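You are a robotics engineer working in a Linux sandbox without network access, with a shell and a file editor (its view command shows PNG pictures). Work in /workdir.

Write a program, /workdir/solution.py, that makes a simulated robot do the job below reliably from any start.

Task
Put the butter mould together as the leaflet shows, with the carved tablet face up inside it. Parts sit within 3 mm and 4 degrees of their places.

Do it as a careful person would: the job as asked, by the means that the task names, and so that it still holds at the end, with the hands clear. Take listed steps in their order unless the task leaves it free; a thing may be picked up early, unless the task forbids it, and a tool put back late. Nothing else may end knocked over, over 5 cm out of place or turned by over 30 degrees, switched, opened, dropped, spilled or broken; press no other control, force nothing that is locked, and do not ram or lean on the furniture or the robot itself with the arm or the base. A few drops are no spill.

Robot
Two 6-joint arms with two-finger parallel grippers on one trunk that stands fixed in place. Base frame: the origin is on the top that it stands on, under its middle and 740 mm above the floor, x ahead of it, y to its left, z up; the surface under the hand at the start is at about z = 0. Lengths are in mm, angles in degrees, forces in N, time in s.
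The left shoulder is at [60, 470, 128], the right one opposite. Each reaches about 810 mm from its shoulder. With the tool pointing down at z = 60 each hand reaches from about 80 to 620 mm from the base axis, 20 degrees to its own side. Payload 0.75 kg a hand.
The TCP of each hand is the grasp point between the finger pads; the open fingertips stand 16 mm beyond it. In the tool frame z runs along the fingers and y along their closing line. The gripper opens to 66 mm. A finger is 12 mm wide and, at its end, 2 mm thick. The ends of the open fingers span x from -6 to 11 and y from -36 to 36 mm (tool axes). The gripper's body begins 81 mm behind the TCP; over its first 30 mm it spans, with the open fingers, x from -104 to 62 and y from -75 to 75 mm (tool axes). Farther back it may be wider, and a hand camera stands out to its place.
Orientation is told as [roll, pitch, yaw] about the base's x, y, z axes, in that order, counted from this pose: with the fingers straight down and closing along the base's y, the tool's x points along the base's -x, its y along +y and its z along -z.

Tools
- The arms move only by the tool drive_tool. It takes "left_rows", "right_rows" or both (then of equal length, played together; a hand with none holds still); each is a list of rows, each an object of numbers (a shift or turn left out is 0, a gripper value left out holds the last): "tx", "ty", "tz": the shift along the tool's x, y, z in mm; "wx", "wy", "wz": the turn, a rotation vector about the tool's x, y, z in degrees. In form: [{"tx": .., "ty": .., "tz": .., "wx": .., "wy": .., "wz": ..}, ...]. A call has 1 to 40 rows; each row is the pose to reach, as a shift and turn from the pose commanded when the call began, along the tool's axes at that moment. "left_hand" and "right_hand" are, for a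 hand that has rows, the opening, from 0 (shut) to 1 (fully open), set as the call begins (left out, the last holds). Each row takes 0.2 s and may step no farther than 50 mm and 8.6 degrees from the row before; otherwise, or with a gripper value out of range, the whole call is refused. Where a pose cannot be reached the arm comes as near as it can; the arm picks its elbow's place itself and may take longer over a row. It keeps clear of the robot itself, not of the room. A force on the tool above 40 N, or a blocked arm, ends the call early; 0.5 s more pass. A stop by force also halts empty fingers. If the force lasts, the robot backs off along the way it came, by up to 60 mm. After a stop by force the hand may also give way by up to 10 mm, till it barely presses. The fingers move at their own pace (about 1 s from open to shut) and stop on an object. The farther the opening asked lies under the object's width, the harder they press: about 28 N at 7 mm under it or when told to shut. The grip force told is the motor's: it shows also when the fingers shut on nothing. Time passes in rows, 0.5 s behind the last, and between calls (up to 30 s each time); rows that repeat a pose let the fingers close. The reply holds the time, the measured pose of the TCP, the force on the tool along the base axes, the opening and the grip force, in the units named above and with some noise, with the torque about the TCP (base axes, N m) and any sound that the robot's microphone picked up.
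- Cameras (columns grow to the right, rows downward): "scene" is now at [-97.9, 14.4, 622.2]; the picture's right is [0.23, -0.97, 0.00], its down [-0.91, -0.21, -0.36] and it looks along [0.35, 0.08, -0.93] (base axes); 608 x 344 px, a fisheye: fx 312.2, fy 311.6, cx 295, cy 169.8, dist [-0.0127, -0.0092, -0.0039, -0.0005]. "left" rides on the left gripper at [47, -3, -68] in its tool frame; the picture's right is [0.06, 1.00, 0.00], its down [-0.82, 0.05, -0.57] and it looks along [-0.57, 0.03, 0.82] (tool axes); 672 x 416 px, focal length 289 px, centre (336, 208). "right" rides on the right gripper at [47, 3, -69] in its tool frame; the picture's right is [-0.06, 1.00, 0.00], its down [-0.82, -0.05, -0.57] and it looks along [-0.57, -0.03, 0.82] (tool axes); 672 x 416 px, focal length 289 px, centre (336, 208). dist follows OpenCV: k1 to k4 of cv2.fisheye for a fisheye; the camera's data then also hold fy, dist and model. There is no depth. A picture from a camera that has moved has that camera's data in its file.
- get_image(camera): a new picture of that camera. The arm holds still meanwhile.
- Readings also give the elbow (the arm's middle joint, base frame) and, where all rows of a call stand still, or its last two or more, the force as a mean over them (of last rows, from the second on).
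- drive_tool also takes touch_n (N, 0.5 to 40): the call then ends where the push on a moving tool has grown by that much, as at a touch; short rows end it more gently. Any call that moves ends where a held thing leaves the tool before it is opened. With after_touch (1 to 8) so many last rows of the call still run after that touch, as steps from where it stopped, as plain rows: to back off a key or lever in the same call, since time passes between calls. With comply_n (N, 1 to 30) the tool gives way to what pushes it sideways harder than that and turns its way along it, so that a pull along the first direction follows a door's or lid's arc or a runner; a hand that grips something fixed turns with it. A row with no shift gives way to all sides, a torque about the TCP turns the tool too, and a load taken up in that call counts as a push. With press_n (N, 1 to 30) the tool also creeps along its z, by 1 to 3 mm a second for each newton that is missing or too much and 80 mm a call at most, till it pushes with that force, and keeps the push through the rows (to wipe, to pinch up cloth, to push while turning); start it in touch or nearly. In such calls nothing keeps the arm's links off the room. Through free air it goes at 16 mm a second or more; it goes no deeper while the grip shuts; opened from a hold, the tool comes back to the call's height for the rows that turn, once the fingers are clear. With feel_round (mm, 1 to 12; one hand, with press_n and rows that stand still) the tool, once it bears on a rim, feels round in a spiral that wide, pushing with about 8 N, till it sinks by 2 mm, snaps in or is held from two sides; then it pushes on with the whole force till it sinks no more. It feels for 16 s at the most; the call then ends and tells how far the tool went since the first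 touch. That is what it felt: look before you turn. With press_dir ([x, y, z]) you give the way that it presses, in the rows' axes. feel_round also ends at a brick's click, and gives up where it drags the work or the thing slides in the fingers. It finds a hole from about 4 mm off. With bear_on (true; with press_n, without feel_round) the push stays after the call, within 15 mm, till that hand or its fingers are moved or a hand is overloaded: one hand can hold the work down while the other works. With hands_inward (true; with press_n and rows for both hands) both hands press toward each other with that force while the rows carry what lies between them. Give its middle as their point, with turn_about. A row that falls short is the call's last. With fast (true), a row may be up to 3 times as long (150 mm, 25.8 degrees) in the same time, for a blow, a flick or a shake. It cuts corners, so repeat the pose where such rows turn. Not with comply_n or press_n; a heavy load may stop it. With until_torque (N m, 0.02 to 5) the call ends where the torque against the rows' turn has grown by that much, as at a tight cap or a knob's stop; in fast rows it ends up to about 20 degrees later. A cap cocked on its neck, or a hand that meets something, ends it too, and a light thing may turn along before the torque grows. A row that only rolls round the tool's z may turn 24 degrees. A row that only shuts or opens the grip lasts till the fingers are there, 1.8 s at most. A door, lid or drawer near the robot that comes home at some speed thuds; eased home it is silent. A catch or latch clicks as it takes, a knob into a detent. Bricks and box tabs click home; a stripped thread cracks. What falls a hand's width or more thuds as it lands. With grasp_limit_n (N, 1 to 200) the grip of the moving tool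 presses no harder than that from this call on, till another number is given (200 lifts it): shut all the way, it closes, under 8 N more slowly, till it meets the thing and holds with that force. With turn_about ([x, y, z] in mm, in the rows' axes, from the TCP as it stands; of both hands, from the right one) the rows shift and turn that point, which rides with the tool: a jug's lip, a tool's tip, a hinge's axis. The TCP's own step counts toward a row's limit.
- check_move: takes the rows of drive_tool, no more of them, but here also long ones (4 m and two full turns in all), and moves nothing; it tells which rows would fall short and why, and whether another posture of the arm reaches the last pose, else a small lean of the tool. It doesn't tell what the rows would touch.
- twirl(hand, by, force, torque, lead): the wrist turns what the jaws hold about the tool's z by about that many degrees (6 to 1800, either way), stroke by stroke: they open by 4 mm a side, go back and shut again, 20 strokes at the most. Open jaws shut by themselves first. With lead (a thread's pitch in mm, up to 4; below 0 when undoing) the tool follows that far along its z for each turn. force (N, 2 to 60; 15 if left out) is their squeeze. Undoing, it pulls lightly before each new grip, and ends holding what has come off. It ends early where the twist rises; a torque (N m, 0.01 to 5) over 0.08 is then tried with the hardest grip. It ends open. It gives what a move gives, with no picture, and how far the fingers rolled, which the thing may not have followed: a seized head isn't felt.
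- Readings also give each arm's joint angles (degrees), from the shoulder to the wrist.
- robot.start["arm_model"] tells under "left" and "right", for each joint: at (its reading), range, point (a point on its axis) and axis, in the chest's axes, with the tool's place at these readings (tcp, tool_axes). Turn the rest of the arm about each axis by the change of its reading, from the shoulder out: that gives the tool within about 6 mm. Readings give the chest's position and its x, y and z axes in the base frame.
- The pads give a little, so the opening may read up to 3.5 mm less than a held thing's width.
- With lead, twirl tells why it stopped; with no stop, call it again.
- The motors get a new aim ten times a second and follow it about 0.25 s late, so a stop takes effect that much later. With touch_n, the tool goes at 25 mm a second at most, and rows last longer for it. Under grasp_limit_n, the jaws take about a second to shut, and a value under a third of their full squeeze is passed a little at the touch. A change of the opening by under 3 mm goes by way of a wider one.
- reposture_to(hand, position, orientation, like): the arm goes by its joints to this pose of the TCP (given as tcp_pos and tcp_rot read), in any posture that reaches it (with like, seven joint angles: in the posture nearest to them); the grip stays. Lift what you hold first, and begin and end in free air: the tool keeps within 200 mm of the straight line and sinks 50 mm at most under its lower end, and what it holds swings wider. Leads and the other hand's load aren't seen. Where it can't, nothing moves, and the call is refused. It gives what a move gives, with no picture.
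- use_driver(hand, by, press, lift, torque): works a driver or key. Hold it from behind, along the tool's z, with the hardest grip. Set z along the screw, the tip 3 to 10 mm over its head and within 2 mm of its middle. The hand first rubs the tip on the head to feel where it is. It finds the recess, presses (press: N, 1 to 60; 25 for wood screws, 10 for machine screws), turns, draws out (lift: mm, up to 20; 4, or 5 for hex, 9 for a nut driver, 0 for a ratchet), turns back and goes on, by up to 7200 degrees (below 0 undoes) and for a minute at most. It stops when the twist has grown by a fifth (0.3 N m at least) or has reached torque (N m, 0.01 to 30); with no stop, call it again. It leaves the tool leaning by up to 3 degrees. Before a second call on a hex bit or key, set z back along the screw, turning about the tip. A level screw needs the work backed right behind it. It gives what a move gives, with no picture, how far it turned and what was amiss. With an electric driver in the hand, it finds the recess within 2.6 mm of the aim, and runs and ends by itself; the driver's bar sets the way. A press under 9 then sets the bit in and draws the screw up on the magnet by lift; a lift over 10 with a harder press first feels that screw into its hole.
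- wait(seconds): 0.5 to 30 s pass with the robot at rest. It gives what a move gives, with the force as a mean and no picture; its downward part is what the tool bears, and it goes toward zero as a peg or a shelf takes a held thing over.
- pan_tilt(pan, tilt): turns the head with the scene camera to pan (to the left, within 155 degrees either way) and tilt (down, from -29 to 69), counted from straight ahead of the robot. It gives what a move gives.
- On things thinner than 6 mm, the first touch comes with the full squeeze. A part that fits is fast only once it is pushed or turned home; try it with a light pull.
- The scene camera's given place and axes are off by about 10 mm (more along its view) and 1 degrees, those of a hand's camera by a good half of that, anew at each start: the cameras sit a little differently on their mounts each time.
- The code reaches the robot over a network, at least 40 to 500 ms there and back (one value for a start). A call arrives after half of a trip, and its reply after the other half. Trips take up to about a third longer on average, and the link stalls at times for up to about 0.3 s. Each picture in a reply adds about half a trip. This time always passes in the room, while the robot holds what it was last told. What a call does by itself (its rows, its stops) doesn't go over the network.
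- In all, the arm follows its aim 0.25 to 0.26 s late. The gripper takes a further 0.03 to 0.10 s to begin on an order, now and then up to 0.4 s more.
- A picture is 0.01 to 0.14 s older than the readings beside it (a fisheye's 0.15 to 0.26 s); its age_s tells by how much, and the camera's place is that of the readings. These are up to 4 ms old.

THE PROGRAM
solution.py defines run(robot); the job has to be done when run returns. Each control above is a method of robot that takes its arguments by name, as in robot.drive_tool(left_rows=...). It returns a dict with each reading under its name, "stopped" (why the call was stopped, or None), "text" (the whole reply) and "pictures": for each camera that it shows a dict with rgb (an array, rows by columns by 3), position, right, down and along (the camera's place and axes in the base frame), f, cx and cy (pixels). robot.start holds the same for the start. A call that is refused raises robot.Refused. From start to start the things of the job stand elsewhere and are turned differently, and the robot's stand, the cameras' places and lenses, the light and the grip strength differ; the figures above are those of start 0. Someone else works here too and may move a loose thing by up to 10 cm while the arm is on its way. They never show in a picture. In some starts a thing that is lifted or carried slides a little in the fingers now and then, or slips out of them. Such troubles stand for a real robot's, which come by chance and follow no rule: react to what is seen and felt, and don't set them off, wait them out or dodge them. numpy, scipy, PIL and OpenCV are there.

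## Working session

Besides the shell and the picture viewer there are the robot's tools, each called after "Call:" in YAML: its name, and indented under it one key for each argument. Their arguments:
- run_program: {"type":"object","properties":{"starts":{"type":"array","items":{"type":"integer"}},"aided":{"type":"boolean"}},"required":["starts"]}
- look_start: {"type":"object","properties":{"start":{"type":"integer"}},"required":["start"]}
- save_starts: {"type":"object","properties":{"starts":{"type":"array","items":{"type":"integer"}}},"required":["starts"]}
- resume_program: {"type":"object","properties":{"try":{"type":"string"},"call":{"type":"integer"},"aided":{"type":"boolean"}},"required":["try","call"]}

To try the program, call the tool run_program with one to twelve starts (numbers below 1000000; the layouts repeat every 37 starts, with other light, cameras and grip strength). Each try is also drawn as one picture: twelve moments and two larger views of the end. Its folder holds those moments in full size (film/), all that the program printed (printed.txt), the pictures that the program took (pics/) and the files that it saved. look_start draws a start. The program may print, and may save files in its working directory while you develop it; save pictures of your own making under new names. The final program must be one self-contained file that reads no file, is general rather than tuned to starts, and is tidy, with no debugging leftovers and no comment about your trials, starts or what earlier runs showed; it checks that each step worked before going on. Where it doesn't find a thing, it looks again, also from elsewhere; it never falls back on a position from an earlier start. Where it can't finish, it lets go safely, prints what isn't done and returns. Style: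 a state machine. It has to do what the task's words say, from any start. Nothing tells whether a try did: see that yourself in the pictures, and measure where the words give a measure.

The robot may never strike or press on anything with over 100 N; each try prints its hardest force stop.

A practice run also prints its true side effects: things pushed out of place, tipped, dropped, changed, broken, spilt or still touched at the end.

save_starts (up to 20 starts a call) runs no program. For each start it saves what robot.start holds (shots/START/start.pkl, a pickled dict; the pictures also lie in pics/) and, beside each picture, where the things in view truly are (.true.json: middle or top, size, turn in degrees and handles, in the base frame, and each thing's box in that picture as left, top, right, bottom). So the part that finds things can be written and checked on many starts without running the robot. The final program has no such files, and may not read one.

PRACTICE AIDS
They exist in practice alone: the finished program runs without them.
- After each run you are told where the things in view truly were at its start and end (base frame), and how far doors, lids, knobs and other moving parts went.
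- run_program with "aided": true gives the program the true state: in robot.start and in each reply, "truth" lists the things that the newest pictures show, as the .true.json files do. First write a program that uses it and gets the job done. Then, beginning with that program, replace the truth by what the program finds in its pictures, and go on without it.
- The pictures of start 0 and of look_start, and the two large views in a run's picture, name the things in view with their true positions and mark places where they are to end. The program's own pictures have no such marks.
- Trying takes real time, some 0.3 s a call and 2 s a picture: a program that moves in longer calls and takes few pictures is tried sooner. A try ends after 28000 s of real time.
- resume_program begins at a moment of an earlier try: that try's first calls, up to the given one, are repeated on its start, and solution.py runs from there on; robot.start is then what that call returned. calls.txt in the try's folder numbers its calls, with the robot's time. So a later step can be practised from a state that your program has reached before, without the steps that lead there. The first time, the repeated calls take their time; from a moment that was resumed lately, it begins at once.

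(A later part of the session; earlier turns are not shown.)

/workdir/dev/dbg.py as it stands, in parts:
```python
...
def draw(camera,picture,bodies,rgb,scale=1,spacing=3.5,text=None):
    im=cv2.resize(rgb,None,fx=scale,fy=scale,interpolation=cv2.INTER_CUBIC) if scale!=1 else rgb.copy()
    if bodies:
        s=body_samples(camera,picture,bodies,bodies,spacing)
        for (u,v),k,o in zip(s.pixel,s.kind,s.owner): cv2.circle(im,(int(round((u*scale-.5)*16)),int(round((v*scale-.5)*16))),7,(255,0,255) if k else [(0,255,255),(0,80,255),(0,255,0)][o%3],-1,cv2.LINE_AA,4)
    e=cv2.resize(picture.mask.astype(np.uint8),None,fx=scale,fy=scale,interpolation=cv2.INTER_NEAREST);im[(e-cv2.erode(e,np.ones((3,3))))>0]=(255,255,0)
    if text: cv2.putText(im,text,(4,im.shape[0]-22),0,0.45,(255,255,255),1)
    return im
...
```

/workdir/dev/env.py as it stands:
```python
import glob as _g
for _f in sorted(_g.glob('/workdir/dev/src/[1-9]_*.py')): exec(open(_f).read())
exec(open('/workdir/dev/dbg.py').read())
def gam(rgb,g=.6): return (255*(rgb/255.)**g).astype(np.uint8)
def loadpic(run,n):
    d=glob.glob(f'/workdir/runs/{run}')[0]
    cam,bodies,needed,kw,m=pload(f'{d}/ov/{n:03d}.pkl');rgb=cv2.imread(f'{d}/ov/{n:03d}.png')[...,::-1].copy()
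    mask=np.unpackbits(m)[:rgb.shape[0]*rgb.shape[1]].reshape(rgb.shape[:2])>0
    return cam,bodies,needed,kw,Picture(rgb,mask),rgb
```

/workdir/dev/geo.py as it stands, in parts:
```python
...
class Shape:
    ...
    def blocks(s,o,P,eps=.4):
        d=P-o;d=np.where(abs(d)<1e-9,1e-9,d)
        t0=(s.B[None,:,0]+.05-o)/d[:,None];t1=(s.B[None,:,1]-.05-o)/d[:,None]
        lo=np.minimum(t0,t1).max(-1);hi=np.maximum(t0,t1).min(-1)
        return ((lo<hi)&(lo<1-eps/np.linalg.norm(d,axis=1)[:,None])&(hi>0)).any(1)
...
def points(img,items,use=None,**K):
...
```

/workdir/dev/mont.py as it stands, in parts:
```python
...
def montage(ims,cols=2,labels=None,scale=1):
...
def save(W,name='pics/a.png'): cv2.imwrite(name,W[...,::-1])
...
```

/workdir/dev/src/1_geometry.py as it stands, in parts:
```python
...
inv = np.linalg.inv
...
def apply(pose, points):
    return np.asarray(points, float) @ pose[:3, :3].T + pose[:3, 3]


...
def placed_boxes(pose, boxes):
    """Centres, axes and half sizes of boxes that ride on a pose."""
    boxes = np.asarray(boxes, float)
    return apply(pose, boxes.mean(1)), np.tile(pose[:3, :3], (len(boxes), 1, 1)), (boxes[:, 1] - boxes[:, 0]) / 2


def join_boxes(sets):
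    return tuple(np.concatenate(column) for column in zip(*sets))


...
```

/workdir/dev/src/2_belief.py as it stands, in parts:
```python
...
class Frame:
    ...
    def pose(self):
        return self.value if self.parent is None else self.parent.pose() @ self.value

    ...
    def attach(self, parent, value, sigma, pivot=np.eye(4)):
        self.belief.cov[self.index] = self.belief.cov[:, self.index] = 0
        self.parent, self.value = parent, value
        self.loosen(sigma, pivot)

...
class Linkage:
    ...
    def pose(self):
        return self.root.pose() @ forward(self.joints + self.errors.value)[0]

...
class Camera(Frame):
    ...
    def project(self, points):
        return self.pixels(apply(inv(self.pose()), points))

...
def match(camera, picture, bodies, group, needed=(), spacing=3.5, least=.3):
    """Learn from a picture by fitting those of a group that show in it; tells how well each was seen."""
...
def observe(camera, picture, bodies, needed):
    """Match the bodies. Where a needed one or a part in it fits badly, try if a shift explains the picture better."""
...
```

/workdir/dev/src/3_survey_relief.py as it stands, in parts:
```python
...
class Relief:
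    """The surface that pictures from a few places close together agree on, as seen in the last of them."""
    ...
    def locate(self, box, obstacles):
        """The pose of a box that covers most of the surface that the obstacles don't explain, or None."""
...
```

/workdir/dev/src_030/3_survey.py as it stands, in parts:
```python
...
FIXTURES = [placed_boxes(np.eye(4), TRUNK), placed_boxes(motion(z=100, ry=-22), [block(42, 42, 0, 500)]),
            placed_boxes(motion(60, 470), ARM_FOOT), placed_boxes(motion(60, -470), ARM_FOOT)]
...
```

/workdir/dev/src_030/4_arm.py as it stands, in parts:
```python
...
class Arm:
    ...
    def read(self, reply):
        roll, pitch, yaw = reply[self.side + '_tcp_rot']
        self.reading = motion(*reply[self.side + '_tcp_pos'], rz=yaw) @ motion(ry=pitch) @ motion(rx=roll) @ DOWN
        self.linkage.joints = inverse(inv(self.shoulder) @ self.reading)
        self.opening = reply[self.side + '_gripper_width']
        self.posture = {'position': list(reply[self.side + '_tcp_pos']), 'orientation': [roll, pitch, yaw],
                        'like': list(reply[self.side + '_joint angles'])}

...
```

```bash
cd /workdir; cat > dev/t.py <<'E'
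exec(open('/workdir/dev/env.py').read())
def fitted(run,n):
    cam,bodies,needed,kw,pic,rgb=loadpic(run,n)
    rest=[b for b in bodies if b not in needed];observe(cam,pic,rest,());return cam,rest,pic,rgb,needed[0]
ims=[]
for run,ns in(('030_start103',(52,53,51)),('030_start103',(52,51,53))):
    V=[fitted(run,n) for n in ns];ref=lambda v:[x for x in v[1] if x.kind=='end holder'][0].pose()
    cam,rest,pic,rgb,part=V[-1]
    t=time.time();R=Relief(cam,[(ref(V[-1])@inv(ref(v))@v[0].pose(),v[2]) for v in V]);t1=time.time()
    T=R.locate(part.shape.blocks[0],join_boxes([placed_boxes(b.pose(),b.shape.hulls) for b in rest]+FIXTURES));print(t1-t,time.time()-t1,apply(T,[0,0,28]),T[2,:3])
    part.attach(None,T,(3,3,3,4,4,4));a=draw(cam,pic,[part],rgb)
    print(match(cam,pic,rest+[part],[part],[part],spacing=2,least=0),apply(part.pose(),[0,0,28]))
    c=rgb//3;px=cam.project(R.points).astype(int);c[px[:,1],px[:,0]]=cv2.applyColorMap(np.clip((R.points[:,2:]+10)*2.5,0,255).astype(np.uint8),cv2.COLORMAP_TURBO)[:,0,::-1]
    ims+=[a,c]
save(montage(ims,2))
E
OMP_NUM_THREADS=1 python3 dev/t.py
```

```text
1.6709518432617188 2.9821481704711914 [304.9  237.94  13.78] [-0.   -0.91 -0.41]
{<__main__.Body object at 0x7f90ca927920>: Sight(count=np.int64(215), share=np.float64(0.9795816626224757))} [305.1  236.75  13.05]
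1.7881579399108887 2.05713152885437 [306.17 236.09  13.73] [-0.    0.92  0.4 ]
{<__main__.Body object at 0x7f90ca926180>: Sight(count=np.int64(203), share=np.float64(0.9301442258515462))} [305.73 235.63  12.92]
```

View /workdir/pics/a.png

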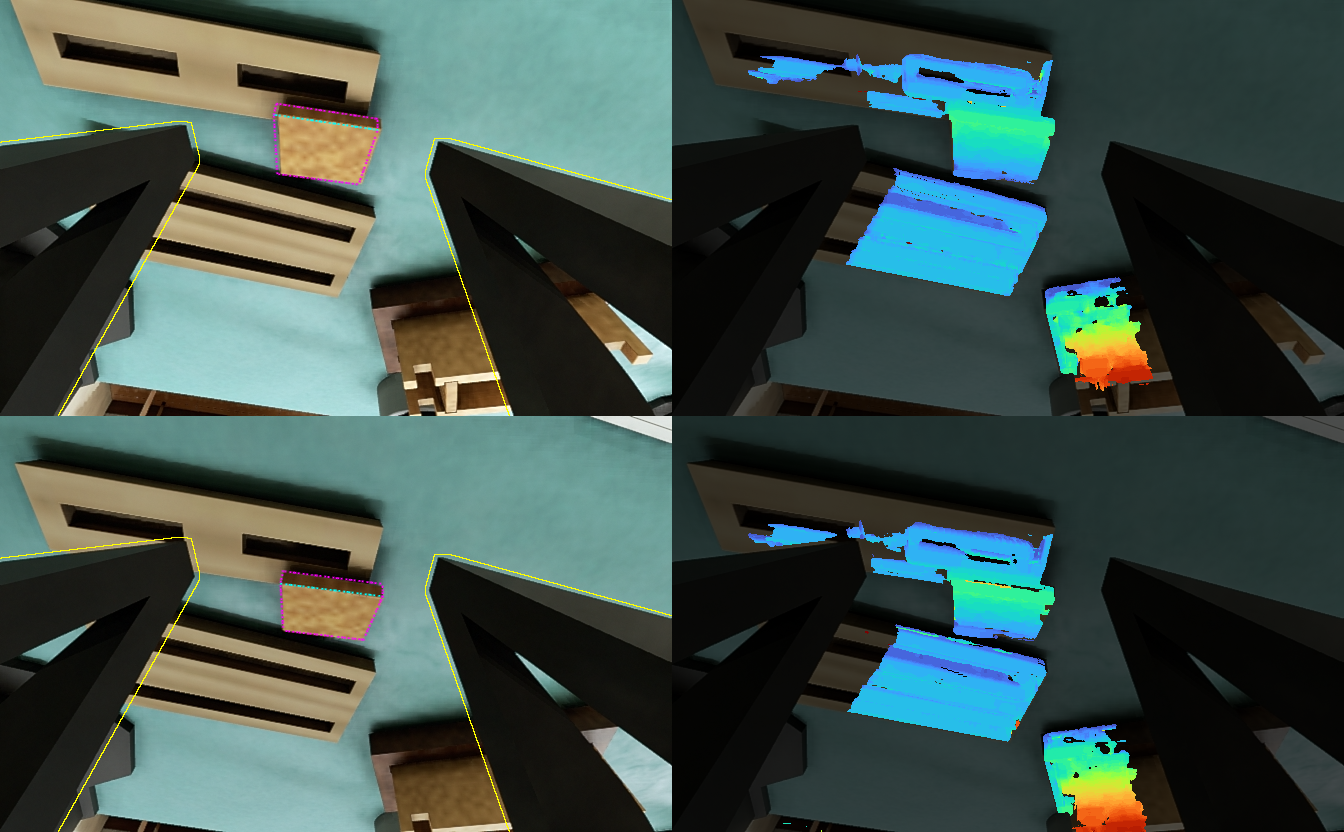

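```bash
cd /workdir; wc -l dev/src/*.py; cat dev/src/6_job.py
```

```text
   253 dev/src/1_geometry.py
   408 dev/src/2_belief.py
   236 dev/src/3_survey.py
    64 dev/src/3_survey_relief.py
   375 dev/src/4_arm.py
   279 dev/src/5_plan.py
   568 dev/src/6_job.py
  2183 total


# ---------------------------------------------------------------- the job

class State(Enum):
    PREPARE = auto()
    SURVEY = auto()
    SEARCH = auto()
    CHOOSE = auto()
    INSPECT = auto()
    DRAG = auto()
    GRASP = auto()
    OFFER = auto()
    TAKE_OVER = auto()
    CARRY = auto()
    SET_DOWN = auto()
    AIM = auto()
    ENTER = auto()
    SEAT = auto()
    LIFT_OUT = auto()
    RELEASE = auto()
    CHECK = auto()
    RETREAT = auto()
    GIVE_UP = auto()
    FINISH = auto()
    DONE = auto()


PATIENCE = 16
BASE_MOVES = 3
DRAGS = 3
ENTRY_TRIES = 4
AWKWARD = 6
# Places to look at a part from: the turn round it, and the shift and height from its grasp.
VIEWS = ((0, 45, 110), (0, 20, 85), (0, 70, 95), (180, 45, 100),
         (0, -10, 120), (180, 10, 120), (90, 45, 110), (-90, 45, 110))
# Places high over the table from which a hand searches it: x, y to its own side, and the turn.
LOOKOUTS = ((110, 180, 0), (320, 270, -90), (340, 170, -150), (200, 300, 90))


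class Job:
    """The state machine. Each state is a method that returns the next state."""

    def __init__(self, robot):
        self.robot, self.belief = robot, Belief()
        self.scene = Scene(robot, self.belief)
        self.arms = [Arm(robot, self.belief, self.scene, side) for side in ('left', 'right')]
        self.arms[0].partner, self.arms[1].partner = self.arms[::-1]
        self.placed = {}
        self.plan, self.corner, self.entries = None, None, 0
        self.handed_over, self.pushed = set(), Counter()
        self.tries, self.reason = Counter(), 'too many tries'

    def run(self, state=State.PREPARE):
        while state is not State.DONE:
            try:
                state = getattr(self, state.name.lower())()
            except (Trouble, self.robot.Refused) as trouble:
                state = self.recover(state, trouble)

    def patient(self):
        """Count a try at the present step, and tell whether another is worth making."""
        self.tries[len(self.placed)] += 1
        return self.tries[len(self.placed)] < PATIENCE

    def left_to_do(self):
        """The kinds of part that aren't in place yet, in the leaflet's order."""
        return list((Counter(ORDER) - Counter(part.kind for part in self.placed)).elements())

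    def recover(self, state, trouble):
        """Note what a trouble tells about the things, and choose how to go on."""
        if state is State.GIVE_UP:
            return State.FINISH
        self.reason = str(trouble)
        if isinstance(trouble, Missing) and state is State.INSPECT and self.plan.part.parent is None:
            self.scene.lose(self.plan.part)
        if not self.patient():
            return State.GIVE_UP
        if not all(arm.calibrated for arm in self.arms):
            return State.PREPARE
        if state in (State.ENTER, State.SEAT) and self.plan.arm.held is not None and self.deep():
            return State.RELEASE
        return State.SURVEY if self.plan is None or state in (State.SEARCH, State.CHOOSE, State.RETREAT) else State.RETREAT

    def retreat(self):
        """Take the working hand up and out of whatever it is in."""
        arm = self.plan.arm
        if arm.held is None:
            arm.set_fingers(max(arm.opening, grip_of(self.plan.part).opening))
        arm.rise(45)
        self.straighten()
        return State.SURVEY

    def give_up(self):
        """Set down what a hand still holds, on a free place if there is one."""
        for arm in self.arms:
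            if arm.held is not None:
                with suppress(Trouble, self.robot.Refused):
                    self.plan = self.plan_table([arm], [arm.held])
                    arm.travel(self.tool_for(ABOVE))
                for _ in range(4):
                    arm.press([arm.pose()] * 25, 3)
                part, arm.held = arm.held, None
                arm.set_fingers(grip_of(part).opening)
                arm.rise(60)
        return State.FINISH

    def finish(self):
        for arm in self.arms:
            with suppress(Trouble, self.robot.Refused):
                arm.park()
        if self.left_to_do():
            print('Not in place: %s (%s).' % (', '.join(self.left_to_do()), self.reason))
        else:
            print('The butter mould is together.')
        return State.DONE

    # ---- finding things and planning

    def prepare(self):
        """Take both hands out of the head camera's way, and learn how their cameras sit."""
        self.scene.survey()
        for arm, swing in itertools.product(self.arms, (25, -10, 60)):
            if not arm.calibrated:
                arm.bend()
                arm.travel(arm.rest_pose(swing), margin=60)
                arm.calibrate()
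        if not all(arm.calibrated for arm in self.arms):
            raise Trouble('the fingers were not seen')
        return State.SURVEY

    def survey(self):
        """Find all things with the head camera; what doesn't show may be hidden by an arm."""
        for swing in (25, 100, -10):
            for arm in self.arms:
                arm.park(swing)
            self.scene.survey()
            if not self.scene.lost:
                return State.CHOOSE
        return State.SEARCH

    def search(self):
        """Look for lost things with the hand cameras. The job can go on without those that it doesn't need."""
        for arm in [arm for arm in self.arms if arm.held is None]:
            for x, y, turn in LOOKOUTS:
                pose = motion(x, y * arm.outward, 200, rz=turn * arm.outward) @ DOWN
                if self.scene.lost and arm.reaches(pose) and arm.clearance([pose], FULL_OPENING)[0] > 30:
                    arm.travel(pose, margin=50, opening=FULL_OPENING)
                    arm.look()
                    self.scene.search(Survey(arm.camera, arm.picture))
            arm.park()
        missed = [thing.kind for thing in self.scene.things if thing not in self.scene.known() and thing.kind not in RACKS]
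        if missed:
            self.tries[len(self.placed)] += 3
            raise Trouble('not found: ' + ', '.join(missed))
        return State.CHOOSE

    def choose(self):
        """Plan the next step of the leaflet."""
        if not self.left_to_do():
            return State.FINISH
        if not self.patient():
            return State.GIVE_UP
        base, kind = self.scene.base, self.left_to_do()[0]
        for arm in self.arms:
            if arm.held is not None:
                arm.held.jog()
                arm.look(arm.held)
                if arm.held.fallen():
                    self.plan, _ = self.plan_rescue([arm], arm.held)
                    return State.OFFER
                seats = self.free_seats(kind) if arm.held.kind == kind else []
                self.plan = best_plan(self.scene, [arm], [arm.held], base, seats) or self.plan_table([arm], [arm.held])
                return State.CARRY
        parts = [part for part in self.scene.all(kind) if part not in self.placed]
        parts = [part for part in parts if part.parent is base] or parts
        fallen = [part for part in parts if part.fallen()]
        self.plan = self.plan_rescue(self.arms, fallen[0])[0] if fallen else self.plan_base() or self.plan_part(parts)
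        return State.INSPECT

    def plan_base(self):
        """How to bring the empty base to where the arms can work on it; None if it stays."""
        base = self.scene.base
        if self.tries['base'] < BASE_MOVES and not any(thing.parent is base for thing in self.scene.things):
            for site in base_sites(self.scene, self.arms)[:150]:
                if distance(site, base.pose()) < 1:
                    break
                plan = best_plan(self.scene, self.arms, [base], None, either_way('base', site))
                if plan is not None:
                    return plan
        return None

    def plan_part(self, parts):
        """How to fit one of the parts, or first to set it down where that is easier."""
        plan = best_plan(self.scene, self.arms, parts, self.scene.base, self.free_seats(parts[0].kind))
        if plan is None:
            return self.plan_table(self.arms, parts)
        if plan.cost > AWKWARD and plan.part not in self.handed_over and plan.part.parent is not self.scene.base:
            with suppress(Trouble):
                return min(plan, self.plan_table(self.arms, [plan.part]), key=lambda plan: plan.cost)
        return plan

    def plan_table(self, arms, parts):
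        """How to set one of the parts down where it can be taken on easily."""
        plans = []
        for part in parts:
            for rank, place in enumerate(shared_places(self.scene, self.arms, part)[:100]):
                plan = best_plan(self.scene, arms, [part], None, [place])
                if plan is not None:
                    plans.append(plan._replace(cost=plan.cost + self.onward_cost(part, place) + rank / 20))
                if plans and min(plan.cost for plan in plans) < rank / 10 + AWKWARD:
                    break
        if not plans:
            raise Trouble('no arm can bring the %s on' % parts[0].kind)
        return min(plans, key=lambda plan: plan.cost)

    def plan_rescue(self, arms, part):
        """How to lift a fallen board, or first to draw it to where there is room for that; and which it is."""
        lift, drag = best_offer(self.scene, arms, part), None
        cramped = lift is None or part.lie in FLAT and (
            lift.cost > AWKWARD or straddle(self.scene, lift.arm, part, lift.grasp)[1] < 5)
        if cramped and part.parent is None and self.tries[part] < DRAGS:
            drag = best_drag(self.scene, arms, part)
        if lift is drag is None:
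            raise Trouble('there is no way to lift the fallen %s' % part.kind)
        return (lift, State.GRASP) if drag is None else (drag, State.DRAG)

    def onward_cost(self, part, place):
        """What it would cost to fit a part from a place on the table."""
        now, part.parent, part.value = (part.parent, part.value), None, place
        plan = best_plan(self.scene, self.arms, [part], self.scene.base, self.free_seats(part.kind))
        part.parent, part.value = now
        return 2 * HAND_OVER if plan is None else plan.cost

    def free_seats(self, kind):
        taken = [seat for part, seat in self.placed.items() if part.kind == kind]
        return [turned for seat in SEATS.get(kind, ()) for turned in either_way(kind, seat)
                if all(norm(seat[:3, 3] - other[:3, 3]) > 20 for other in taken)]

    def view(self, enough):
        """Look at the part from above, and from elsewhere until it is seen and that is enough."""
        _, arm, part, grasp, _, _ = self.plan
        looks = 0
        for turn, shift, height in VIEWS:
            pose = part.footprint() @ motion(rz=turn) @ part.rest() @ grasp @ motion(x=shift)
            pose = arm.within_reach(raised(pose, height))
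            if looks < 3 and arm.reaches(pose) and arm.clearance([pose], FULL_OPENING)[0] > 10:
                looks += 1
                arm.travel(pose, margin=35, opening=FULL_OPENING)
                with suppress(Missing):
                    arm.look(part, *[self.scene.base] * (part.parent is self.scene.base))
                    if enough() or looks == 3:
                        return
        raise Missing('the %s is not where it was seen' % part.kind)

    def inspect(self):
        """Look at the part closely, and choose the grasp anew with what that shows."""
        _, arm, part, _, parent, seat = self.plan
        self.view(lambda: part.kind != 'side' or part.fallen() or part.grooves > .8)
        if part.fallen():
            guesses = self.scene.ways_to_lie(part, part.footprint(), part.lie)
            if not self.scene.place(arm.camera, arm.picture, part, guesses):
                raise Trouble('it is not clear how the %s lies' % part.kind)
            arm.look(part)
            self.plan, state = self.plan_rescue([arm], part)
            return state
        seats = either_way(part.kind, seat) if parent is None else self.free_seats(part.kind)
        if part.parent is parent is not None:
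            seats = [min(seats, key=lambda place: distance(place, part.value))]
        plan = best_plan(self.scene, [arm], [part], parent, seats)
        if plan is None:
            raise Trouble('there is no way to grasp the %s' % part.kind)
        self.plan = plan
        return State.GRASP

    # ---- moving a part

    def hover(self, arm, part, grasp, grip, up):
        """Bring the open fingers before their grasp, from the side that is up in the part's frame."""
        def before(length):
            return part.pose() @ motion(*np.multiply(up, grip.depth + length)) @ grasp

        arm.travel(before(30), opening=grip.opening)
        for _ in range(3):
            arm.settle(before(10))
            arm.look(part)
            miss = six(inv(before(10)) @ arm.pose())
            if norm(miss[:2]) < 3 and norm(miss[3:]) < 1.5:
                break

    def drag(self):
        """Set the fingertips on a flat board and draw it into the open."""
        _, arm, part, grasp, _, seat = self.plan
        self.tries[part] += 1
        self.hover(arm, part, grasp, grip_of(part)._replace(opening=DRAG_OPENING, depth=0), part.rest()[2, :3])
        arm.slide(raised(part.pose() @ grasp, 3), 2.)
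        arm.press([arm.pose()] * 15, 4)
        arm.press(arm.through([arm.pose(), seat @ inv(part.pose()) @ arm.pose()], 3.5, 1), 4)
        part.attach(None, seat, (8, 8, .2, .1, .1, 8), inv(part.rest()))
        arm.rise(50)
        return State.SURVEY

    def grasp(self):
        _, arm, part, grasp, parent, _ = self.plan
        grip = grip_of(part)
        self.hover(arm, part, grasp, grip, part.rest()[2, :3])
        if part.lie in FLAT:
            way, _ = straddle(self.scene, arm, part, grasp)
            arm.settle(way[0], 2.)
            arm.follow(arm.through(way, 1., 1.))
        else:
            arm.settle(part.pose() @ grasp)
        if (arm.pose() - part.pose() @ grasp)[2, 3] > 3:
            raise Trouble('the fingers did not get round the %s' % part.kind)
        stuck = part.parent is parent is not None and self.deep() and self.pushed[part] < 2
        arm.take(part, grasp, grip.width)
        self.entries = 0
        if stuck:
            self.pushed[part] += 1
            return State.SEAT
        arm.rise(8 if part.kind == 'base' else 25)
        return State.OFFER if part.fallen() else State.CARRY

    def offer(self):
        """Hold a fallen board up aslant."""
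        _, arm, part, _, _, seat = self.plan
        part.swivel(2, 1)
        arm.look(part)
        arm.travel(seat @ inv(part.value))
        part.swivel(1, .5)
        arm.look(part)
        return State.TAKE_OVER

    def take_over(self):
        """Take the offered board by its top edge with the other hand, to stand it on the table."""
        _, giver, part, _, _, _ = self.plan
        arm, grip = giver.partner, GRIPS[part.kind]
        grasp = take_over_grasp(arm, part, part.pose(), giver.pose())
        if grasp is None:
            raise Trouble('the other hand cannot take the %s' % part.kind)
        try:
            arm.travel(part.pose() @ motion(z=90) @ grasp @ motion(x=20), opening=grip.opening)
            arm.look(part)
            self.hover(arm, part, grasp, grip, (0, 0, 1))
            arm.settle(part.pose() @ grasp)
            arm.take(part, grasp, grip.width)
        except Trouble:
            arm.set_fingers(grip.opening)
            arm.withdraw(60)
            arm.park()
            raise
        opening, giver.held, part.lie = grip_of(part).opening, None, UPRIGHT
        giver.set_fingers(opening)
        giver.withdraw(60)
        giver.park()
        part.swivel(2, 1)
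        arm.look(part)
        self.plan = self.plan_table([arm], [part])
        return State.CARRY

    def target(self, level=0):
        """Where the part has to go, in the light of how the sides stand at a level over their feet."""
        _, _, part, _, parent, seat = self.plan
        if parent is None:
            return seat
        sides = [side for side in self.placed if side.kind == 'side']
        if part.kind == 'side' or len(sides) < 2:
            return parent.pose() @ seat
        right, left = sorted((apply(side.value, [seat[0, 3] * np.sign(side.value[0, 0]), 0, level]) for side in sides),
                             key=lambda mark: mark[1])
        between = planar(*(left + right)[:2] / 2, heading(left - right) - 90)
        return parent.pose() @ between @ motion(x=-seat[0, 3]) @ seat

    def tool_for(self, height):
        return raised(self.target(), height) @ inv(self.plan.part.value)

    def tool_leaning(self, corner, place):
        return self.target(SIDE_HEIGHT) @ leaning(self.plan.part.kind, corner, *place) @ inv(self.plan.part.value)

    def miss(self):
        """How the part stands from its target, in the target's axes."""
        return six(inv(self.target()) @ self.plan.part.pose())

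    def heights(self):
        return corner_heights(self.plan.part.kind, motion(*self.miss()))

    def deep(self):
        """Whether the part is so far inside its seat that it may be let go, and shouldn't be pulled out."""
        return self.heights().max() < .6 * ENTRIES[self.plan.part.kind].rim and norm(self.miss()[:2]) < 8

    def carry(self):
        _, arm, part, _, parent, seat = self.plan
        part.swivel(2, .5)
        if parent is None:
            height, margin = (8, 14) if part.kind == 'base' else (ABOVE, CLEARANCE)
            arm.travel(self.tool_for(height), margin)
            arm.look(part)
            return State.SET_DOWN
        entry = ENTRIES[part.kind]
        for view in self.views_past(arm, parent) if part.kind == 'rammer' else [self.tool_for(entry.top + 32)]:
            arm.travel(arm.within_reach(view))
            arm.look(part, parent)

        def awkwardness(corner):
            unseen = apply(part.value, np.multiply(entry.corner, [*corner, 1]))[0] < 0
            return unseen + strain(arm.stretch(self.tool_leaning(corner, entry.approach[0])))

        corners = sorted(leading_corners(seat), key=awkwardness)
        corners = [corner for corner in corners if awkwardness(corner) < awkwardness(corners[0]) + 10]
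        self.corner = corners[self.entries % len(corners)]
        return State.AIM

    def views_past(self, arm, base):
        """Poses to the left and right of the mould from which it shows best past the held part."""
        views = []
        for sign in BOTH:
            poses = [raised(self.tool_for(0) @ motion(x, sign * y), 60) for x in (-15, 15, 45) for y in (70, 100, 130)]
            room = arm.clearance(poses, arm.opening)
            poses = [pose for pose, gap in zip(poses, room) if gap > 15 and arm.reaches(pose)]
            views += sorted(poses, key=lambda pose: arm.would_see(pose, base))[-1:]
        return sorted(views, key=lambda pose: distance(arm.pose(), pose))

    def set_down(self):
        self.push_home(4)
        if self.miss()[2] > 6:
            raise Trouble('the %s does not come down on the table' % self.plan.part.kind)
        return State.RELEASE

    def aim(self):
        """Hold the part leaning over its seat, corrected by pictures."""
        _, arm, part, _, parent, _ = self.plan
        corner, place = self.corner, ENTRIES[part.kind].approach[0]
        if norm(self.miss()[:2]) > 10:
            above = arm.within_reach(raised(self.tool_leaning(corner, place), 15))
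            if norm(self.miss()[:2]) > 50:
                arm.travel(above, margin=12)
            else:
                arm.slide(above, 10)
        for last in (False, False, False, True):
            arm.settle(self.tool_leaning(corner, place), 2.)
            part.swivel(.3, .1)
            arm.look(part, parent)
            miss = six(inv(self.tool_leaning(corner, place) @ part.value) @ part.pose())
            if last or norm(miss[:2]) < 1.2 and norm(miss[3:]) < 1 and miss[2] > -3:
                break
            arm.rise(6)
        return State.ENTER

    def enter(self):
        """Bring the leading corner into the opening, slide it to the walls and level the part."""
        _, arm, part, _, _, _ = self.plan
        entry, corner = ENTRIES[part.kind], self.corner
        self.entries += 1
        way = [self.tool_leaning(corner, place) for place in entry.approach[1:] + entry.sweep]
        down = len(entry.approach) - 1
        arm.follow(arm.through([arm.pose()] + way[:down], 1.5, 1))
        if entry.sweep:
            sweep = arm.through(way[down - 1:], .7, 1.2)
            arm.press(sweep[:1] * 6 + sweep + sweep[-1:] * 4, 2.2)
        self.look_in_touch()
        return State.SEAT

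    def seat(self):
        """Push the part home. One that is still on the rim gets a light wiggle only."""
        kind = self.plan.part.kind
        entry = ENTRIES[kind]
        for again in range(3):
            if self.heights().max() < entry.rim - 2:
                self.push_home(3.5 + again, np.multiply(entry.wiggle, again > 0))
            elif again == 0 and any(entry.wiggle):
                self.push_home(2.2, entry.wiggle)
            else:
                break
            self.look_in_touch()
            if sits(kind, motion(*self.miss()), 1.4):
                return State.RELEASE
        return State.RELEASE if self.deep() else State.LIFT_OUT

    def push_home(self, push, wiggle=(0, 0)):
        """Hold the part square over its place and push it down till it sinks no more."""
        _, arm, part, _, parent, seat = self.plan
        outward = 0 if parent is None else -inward(seat) * ENTRIES[part.kind].outward
        shifts = np.array([(-1, 0), (1, 0), (0, 0), (0, -1), (0, 1), (0, 0)]) * wiggle
        for _ in range(5):
            height = self.miss()[2]
            way = [self.target() @ motion(x, y + outward, height) @ inv(part.value) for x, y in shifts]
            poses = arm.through([arm.pose()] + way, 1, 1)
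            arm.press(poses + poses[-1:] * int(np.clip(height / 2.5, 4, 20)), push)
            shifts = shifts[-1:]
            if height - self.miss()[2] < 1.5 or self.miss()[2] < 0:
                break

    def lean_of(self, part):
        """How far a part that is in place can lean: only a side does, and little under a clamp."""
        if part.kind != 'side':
            return 0
        return 2.5 if any(other.kind == 'clamp' for other in self.placed) else 8

    def look_in_touch(self):
        """Look at a part that touches the mould, and so may have turned in the fingers and moved it."""
        _, arm, part, _, parent, _ = self.plan
        part.swivel(3, .4)
        parent.loosen((1.5, 1.5, 0, 0, 0, .7))
        for other in self.placed:
            other.loosen((.3, .3, .1, .3 + self.lean_of(other) / 3.5, .1, .2))
        arm.look(part, parent)
        if self.heights().min() < -3:
            # Nothing sinks below its seat, so the fit is wrong; the highest corner is all that counts.
            level = raised(self.target(), max(0, self.heights().max()))
            part.attach(arm.tool, inv(arm.pose()) @ level, (2, 1, 2, 1, 3, 1))

    def straighten(self):
        """Parts that are in place rest on their seats once nothing touches them, but may stay leaning."""
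        for part, seat in self.placed.items():
            limits = np.array([1, 1, 0, self.lean_of(part), 0, 1])
            rest = np.clip(six(inv(seat) @ part.value), -limits, limits)
            part.attach(part.parent, seat @ motion(*rest), (.5, .5, .2, .5 + limits[3] / 8, .1, .3))

    def lift_out(self):
        """Take the part off the rim for another try; after several, set it down to grasp it anew."""
        _, arm, part, _, parent, _ = self.plan
        arm.rise(max(8, ENTRIES[part.kind].top + 12 - self.heights().min()), 3.)
        parent.loosen((1.5, 1.5, 0, 0, 0, .7))
        self.straighten()
        if self.entries >= ENTRY_TRIES:
            self.plan = self.plan_table([arm], [part])
        return State.CARRY

    def release(self):
        _, arm, part, _, parent, seat = self.plan
        pose = part.pose()
        arm.held = None
        if parent is None:
            part.attach(None, planar(*pose[:2, 3], heading(pose[:, 0])), (2, 2, .2, .1, .1, 1.5))
            self.tries['base'] += part.kind == 'base'
            self.handed_over.add(part)
        else:
            half = six(inv(parent.pose() @ seat) @ pose) / 2
            part.attach(parent, seat @ motion(*half), np.hypot(half, (1, 1, 1.5, 1.5, 1, .6)))
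            parent.loosen((1, 1, 0, 0, 0, .5))
            self.straighten()
        arm.set_fingers(GRIPS[part.kind].opening)
        arm.rise(GRIPS[part.kind].depth + 25)
        return State.CHECK

    def check(self):
        """See that the part stays where it was put, and that those it doesn't lock still sit right."""
        _, _, part, _, parent, seat = self.plan
        if parent is None:
            self.view(lambda: True)
            return State.SURVEY
        seats = {**self.placed, part: seat}
        loose = [other for other in seats if other.kind == part.kind or (other.kind, part.kind) == ('side', 'end')]

        def amiss():
            return [other for other in loose if not sits(other.kind, inv(seats[other]) @ other.value)]

        self.view(lambda: not amiss())
        wrong = amiss()
        self.placed = {other: place for other, place in seats.items() if other not in wrong}
        self.straighten()
        if wrong:
            raise Trouble('the %s does not sit right' % wrong[0].kind)
        return State.SURVEY


def run(robot):
    Job(robot).run()
```

```bash
cd /workdir; cat dev/src/1_geometry.py dev/src/3_survey_relief.py
```

```text
"""Put the butter mould together as its leaflet shows.

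The head camera finds the parts. The hand cameras then fit edge models of the parts, and one
Kalman filter keeps the poses of all things together with the errors of arms and cameras.
A state machine takes the parts in the leaflet's order and checks each step in a picture.
Lengths are in mm, angles in degrees, poses are 4 x 4 matrices.
"""
import itertools
from collections import Counter, namedtuple
from contextlib import suppress
from enum import Enum, auto

import cv2
import numpy as np
from scipy.spatial.transform import Rotation

inv = np.linalg.inv
norm = np.linalg.norm


# ---------------------------------------------------------------- poses

def motion(x=0., y=0., z=0., rx=0., ry=0., rz=0.):
    """The pose with this shift and this rotation vector."""
    pose = np.eye(4)
    pose[:3, :3] = cv2.Rodrigues(np.radians([float(rx), ry, rz]))[0]
    pose[:3, 3] = x, y, z
    return pose


def six(pose):
    """Shift and rotation vector of a pose."""
    return np.r_[pose[:3, 3], np.degrees(cv2.Rodrigues(pose[:3, :3].copy())[0].ravel())]


def apply(pose, points):
    return np.asarray(points, float) @ pose[:3, :3].T + pose[:3, 3]


def adjoint(pose):
    """Maps a small motion in the frame of a pose to the same motion in its parent's frame."""
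    turn, place = pose[:3, :3], pose[:3, 3]
    out = np.zeros((6, 6))
    out[:3, :3] = out[3:, 3:] = turn
    out[:3, 3:] = np.radians(np.cross(place, turn.T).T)
    return out


def wrap(angle):
    return (angle + 180) % 360 - 180


def heading(vector):
    return np.degrees(np.arctan2(vector[1], vector[0]))


def raised(pose, height):
    return motion(z=height) @ pose


def ramp(value, low, high):
    return np.clip((value - low) / (high - low), 0, 1)


DOWN = np.diag([-1., 1., -1., 1.])
HALF_TURN = np.diag([-1., -1., 1., 1.])


# ---------------------------------------------------------------- shapes

ROUNDING = .9
GRAZING = .2


def block(length, width, bottom, top, x=0., y=0.):
    return [[x - length / 2, y - width / 2, bottom], [x + length / 2, y + width / 2, top]]


class Shape:
    """Blocks with cuts, as solid boxes and as points along the outward edges.

    Covers are boxes that hide and obstruct things but show no straight edge themselves.
    """

    def __init__(self, blocks, cuts=(), covers=(), dark=False, glossy=False):
        self.dark, self.glossy = dark, glossy
        self.blocks = np.array(blocks, float)
        self.hulls = np.array(list(blocks) + list(covers), float)
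        self.bounds = np.array([self.hulls[:, 0].min(0), self.hulls[:, 1].max(0)])
        boxes = np.array(list(blocks) + list(cuts), float)
        grid = [np.unique(boxes[:, :, axis]) for axis in range(3)]
        cells = np.stack(np.meshgrid(*[(g[1:] + g[:-1]) / 2 for g in grid], indexing='ij'), -1)
        inside = ((cells[..., None, :] > boxes[:, 0]) & (cells[..., None, :] < boxes[:, 1])).all(-1)
        filled = inside[..., :len(blocks)].any(-1) & ~inside[..., len(blocks):].any(-1)
        self.boxes = np.array(self._merge(filled, grid) + list(covers), float)
        self.points, self.directions, self.outward, self.edge = self._edges(filled, grid)
        self.rank = np.arange(len(self.points)) * 0.618034 % 1

    @staticmethod
    def _merge(filled, grid):
        left, boxes = filled.copy(), []
        for first in np.argwhere(filled):
            if not left[tuple(first)]:
                continue
            last = first + 1
            for axis, step in enumerate(np.eye(3, dtype=int)):
                while last[axis] < filled.shape[axis] and filled[tuple(map(slice, first, last + step))].all():
                    last = last + step
            left[tuple(map(slice, first, last))] = False
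            boxes.append([[g[i] for g, i in zip(grid, corner)] for corner in (first, last)])
        return boxes

    @staticmethod
    def _edges(filled, grid):
        """Points a mm apart, each with its edge's direction, outward diagonal and number."""
        rows, number = [], 0
        for a, b, c in ((0, 1, 2), (1, 0, 2), (2, 0, 1)):
            cell = np.moveaxis(np.pad(filled, 1), (a, b, c), (2, 0, 1))[..., 1:-1].astype(int)
            sharp = cell[:-1, :-1] + cell[1:, :-1] + cell[:-1, 1:] + cell[1:, 1:] == 1
            for j, k, i in np.argwhere(sharp):
                number += i == 0 or not sharp[j, k, i - 1]
                low, high = grid[a][i:i + 2]
                count = max(1, round(high - low))
                row = np.zeros((count, 10))
                row[:, a] = low + (np.arange(count) + .5) * (high - low) / count
                row[:, [b, c, 3 + a, 9]] = grid[b][j], grid[c][k], 1, number
                row[:, [6 + b, 6 + c]] = 1 - 2 * np.argwhere(cell[j:j + 2, k:k + 2, i])[0]
                rows.append(row)
        points, directions, outward, edge = np.split(np.concatenate(rows), (3, 6, 9), 1)
        return points, directions, outward, edge.ravel().astype(int)

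    def resting(self, lie):
        """Its pose from the middle of its footprint, and its size along the table's axes, if it lies like this."""
        turn = motion(0, 0, 0, *lie)
        low, high = np.sort(apply(turn, self.bounds), 0).round(6)
        return motion(*-(low + high * [1, 1, 0]) / [2, 2, 1]) @ turn, high - low

    def seen_from(self, eye, chosen):
        """The chosen edge points, drawn in where the eye sees a rounded edge as an outline."""
        across = np.cross(self.points[chosen] - eye, self.directions[chosen])
        across /= norm(across, axis=1, keepdims=True) + 1e-9
        reach = (across * self.outward[chosen]).sum(1, keepdims=True)
        return self.points[chosen] - ROUNDING * across * (reach - np.clip(reach, -1, 1))

    def mirrors(self, eye, chosen):
        """For the chosen edge points, the way onto a face seen so flat that it mirrors the table; else zero."""
        view = eye - self.points[chosen]
        slant = self.outward[chosen] * view / norm(view, axis=1, keepdims=True)
        flat = (slant > 0) & (slant < GRAZING) & self.glossy
        return -self.outward[chosen] * ~flat * flat[:, :2].any(1, keepdims=True)

    def first_hit(self, origin, targets):
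        """For rays from the origin: the first hit as a share of the way to each target."""
        way = targets - origin
        scale = 1 / np.where(abs(way) < 1e-9, 1e-9, way)

        def entry(boxes, rays):
            a, b = (boxes[:, 0] + .05 - origin) * rays[:, None], (boxes[:, 1] - .05 - origin) * rays[:, None]
            near, far = np.minimum(a, b).max(-1), np.maximum(a, b).min(-1)
            return np.where((near < far) & (far > 0), near, np.inf).min(1)

        hits = entry(self.bounds[None], scale)
        close = np.isfinite(hits)
        hits[close] = entry(self.boxes, scale[close])
        return hits


BOTH = (-1, 1)
SLOT_Y, SLOT_FLOOR, BASE_TOP = 33, 19, 27
GROOVE_X, NOTCH_X, NOTCH_DEPTH, SIDE_HEIGHT = 54, 74, 12, 64
LEG_HEIGHT, FOOT_HEIGHT, PLUG_HEIGHT = 18.3, 6.3, 18
SHAPES = {
    'base': Shape([block(216, 124, 0, BASE_TOP)],
                  [block(185, 15, SLOT_FLOOR, BASE_TOP, y=s * SLOT_Y) for s in BOTH]
                  + [block(71, 31, BASE_TOP - FOOT_HEIGHT, BASE_TOP)], dark=True),
    'tablet': Shape([block(96, 50, FOOT_HEIGHT, 18)], covers=[block(70, 30, 0, FOOT_HEIGHT)]),
    'side': Shape([block(184, 14, 0, SIDE_HEIGHT)],
                  [block(15, 14, SIDE_HEIGHT - NOTCH_DEPTH, SIDE_HEIGHT, x=s * NOTCH_X) for s in BOTH]
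                  + [block(11, 5, 0, SIDE_HEIGHT, x=s * GROOVE_X, y=4.5) for s in BOTH]),
    'end': Shape([block(61, 10, 0, 56)]),
    'clamp': Shape([block(105, 14, 0, 45.5)], [block(83, 14, 0, LEG_HEIGHT)], dark=True, glossy=True),
    'rammer': Shape([block(112, 68, PLUG_HEIGHT, 25), block(96, 50, 0, PLUG_HEIGHT)], covers=[block(28, 28, 25, 64)]),
    'side holder': Shape([block(210, 100, 0, 16)], [block(187, 17, 6, 16, y=s * 28) for s in BOTH]),
    'end holder': Shape([block(190, 46, 0, 16)], [block(63, 13, 6, 16, x=s * 48) for s in BOTH]),
}
RACKS = {'side holder': ('side', [motion(y=s * 28, z=6) for s in BOTH]),
         'end holder': ('end', [motion(x=s * 48, z=6) for s in BOTH])}
BOARDS = ('side', 'end', 'clamp')
# How a thing may rest, as its turn about x and y.
UPRIGHT, ON_END, FLAT = (0, 0), (0, 90), ((90, 0), (-90, 0))
# Where the parts sit in the base.
RIM = SLOT_FLOOR + SIDE_HEIGHT
SEATS = {
    'tablet': [motion(z=BASE_TOP - FOOT_HEIGHT)],
    'side': [motion(y=-SLOT_Y, z=SLOT_FLOOR), motion(y=SLOT_Y, z=SLOT_FLOOR) @ HALF_TURN],
    'end': [motion(x=s * GROOVE_X, z=BASE_TOP, rz=90) for s in BOTH],
    'clamp': [motion(x=s * NOTCH_X, z=RIM - NOTCH_DEPTH - LEG_HEIGHT, rz=90) for s in BOTH],
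    'rammer': [motion(z=RIM - PLUG_HEIGHT)],
}


def placed_boxes(pose, boxes):
    """Centres, axes and half sizes of boxes that ride on a pose."""
    boxes = np.asarray(boxes, float)
    return apply(pose, boxes.mean(1)), np.tile(pose[:3, :3], (len(boxes), 1, 1)), (boxes[:, 1] - boxes[:, 0]) / 2


def join_boxes(sets):
    return tuple(np.concatenate(column) for column in zip(*sets))


def gaps(poses, boxes, obstacles):
    """For each pose, a lower bound on the distance between the boxes on it and the obstacles."""
    poses, boxes = np.asarray(poses), np.asarray(boxes, float)
    centres, axes, halves = obstacles
    turn, half = poses[:, :3, :3], (boxes[:, 1] - boxes[:, 0]) / 2
    between = (boxes.mean(1) @ turn.transpose(0, 2, 1) + poses[:, None, :3, 3])[:, :, None] - centres
    spread = abs(np.einsum('pia,oib->poab', turn, axes))
    own = abs(np.einsum('pnoi,pia->pnoa', between, turn)) - half[:, None] \
        - np.einsum('poab,ob->poa', spread, halves)[:, None]
    other = abs(np.einsum('pnoi,oib->pnob', between, axes)) - halves - np.einsum('poab,na->pnob', spread, half)
    return np.maximum(own.max(-1), other.max(-1)).min((1, 2))


# ---------------------------------------------------------------- kinematics

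UPPER_ARM, FOREARM, HAND = np.array([59.55, 0, 300]), 300., 199.75
LINKS = ((np.zeros(3), 2), (np.zeros(3), 1), (UPPER_ARM, 1), (np.array([0, 0, FOREARM]), 2),
         (np.zeros(3), 1), (np.zeros(3), 2))
JOINT_RANGE = np.array([[-150, -85, 28, -95, -95, -168], [150, 88, 155, 95, 122, 168]])


def forward(joints):
    """The tool's pose from the shoulder, and its motion for a degree of each joint."""
    pose, twists = np.eye(4), np.zeros((6, 6))
    for i, (offset, axis) in enumerate(LINKS):
        pose = pose @ motion(*offset, *np.eye(3)[axis] * joints[i])
        (x, y, z), (a, b, c) = pose[:3, 3] * np.pi / 180, pose[:3, axis]
        twists[:, i] = y * c - z * b, z * a - x * c, x * b - y * a, a, b, c
    return pose @ motion(z=HAND), twists


def inverse(pose):
    """The joint angles, elbow up, for a tool pose from the shoulder; stretched if out of reach."""
    wrist = pose[:3, 3] - HAND * pose[:3, 2]
    upper = norm(UPPER_ARM)
    bend = np.arccos(np.clip((wrist @ wrist - upper ** 2 - FOREARM ** 2) / (2 * upper * FOREARM), -1, 1))
    lean = np.arctan2(norm(wrist[:2]), wrist[2]) - np.arctan2(FOREARM * np.sin(bend), upper + FOREARM * np.cos(bend))
    crank = np.arctan2(UPPER_ARM[0], UPPER_ARM[2])
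    rest = (motion(rz=heading(wrist)) @ motion(ry=np.degrees(lean + bend)))[:3, :3].T @ pose[:3, :3]
    return np.degrees([np.arctan2(wrist[1], wrist[0]), lean - crank, bend + crank,
                       np.arctan2(rest[1, 2], rest[0, 2]), np.arccos(np.clip(rest[2, 2], -1, 1)),
                       np.arctan2(rest[2, 1], -rest[2, 0])])


# ---------------------------------------------------------------- finding a dropped part with a hand camera

HEIGHTS = np.arange(0., 140, 2)


def grain(picture):
    return (picture.light - cv2.GaussianBlur(picture.light, (0, 0), 3)) * ~picture.mask


class Relief:
    """The surface that pictures from a few places close together agree on, as seen in the last of them."""

    def __init__(self, camera, views):
        self.camera, (eye, picture) = camera, views[-1]
        self.back, size = inv(eye), picture.light.shape
        plane = (np.moveaxis(np.indices(size)[::-1], 0, -1) + .5 - camera.centre) / camera.scale()
        rays = np.dstack([plane, np.ones(size)]) @ eye[:3, :3].T
        own, marks = grain(picture), np.array([(200, 100), (400, 100), (200, 300), (400, 300)])

        def depth(height, ray):
            return (eye[2, 3] - height) / np.maximum(-ray[..., 2], .2)

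        def likeness(pose, other, height):
            ray = rays[marks[:, 1], marks[:, 0]]
            pixels = camera.pixels(apply(inv(pose), eye[:3, 3] + ray * depth(height, ray)[:, None])) - .5
            other = cv2.warpPerspective(other, cv2.getPerspectiveTransform(*np.float32([pixels, marks])), size[::-1])
            both, first, second = (cv2.blur(product, (9, 9)) for product in (own * other, own * own, other * other))
            return both / np.sqrt(first * second + .02)

        others = [(pose, grain(other)) for pose, other in views[:-1]]
        scores = np.array([np.min([likeness(*other, height) for other in others], 0) for height in HEIGHTS])
        wood = (picture.warmth > .02) & (scores.max(0) > .65) & ~picture.mask
        table = (picture.warmth < -.08) & (picture.light > 40) & ~picture.mask
        self.free = depth(HEIGHTS[scores.argmax(0)] * wood, rays) * (wood | table)
        self.points = (eye[:3, 3] + rays * self.free[..., None])[wood & (self.free < 380)]

    def locate(self, box, obstacles):
        """The pose of a box that covers most of the surface that the obstacles don't explain, or None."""
        random = np.random.default_rng(0)
        points = random.permutation(self.points[self.points[:, 2] > 5])[:6000]
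        spots = np.tile(np.eye(4), (len(points), 1, 1))
        spots[:, :3, 3] = points
        points = points[gaps(spots, [np.zeros((2, 3))], obstacles) > 4][:250]
        if len(points) < 25:
            return None
        half = np.ptp(box, axis=0) / 2
        probes = np.array(list(itertools.product(*(np.linspace(1 - h, h - 1, int(2 + h / 12)) for h in half))))
        turns = Rotation.random(6000, random_state=0)
        places = random.choice(points, 6000) + turns.apply(random.uniform(-half, half, (6000, 3)))
        for width in np.geomspace(7, 1.8, 20):
            axes = turns.as_matrix()
            off = (abs((points - places[:, None]) @ axes) - half).max(-1)
            inside = probes @ axes.transpose(0, 2, 1) + places[:, None]
            local = apply(self.back, inside)
            free = sample(self.free.astype(np.float32), self.camera.pixels(local))
            wrong = np.maximum(ramp(free - local[..., 2], 3, 3 + 2 * width), ramp(-inside[..., 2], 1, 1 + 2 * width))
            cover = agreement(off, 1, width).mean(1)
            best = np.argsort(-cover * (1 - wrong.mean(1)) ** 2)[:120].repeat(15)
            spread = random.normal(0, width, (2, len(best), 3)) * random.random((len(best), 1))
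            spread[:, ::15] = 0
            turns, places = turns[best] * Rotation.from_rotvec(spread[0] / half.max()), places[best] + spread[1]
        return motion(*places[0], *turns[0].as_rotvec(degrees=True)) @ motion(*-np.mean(box, 0))
```

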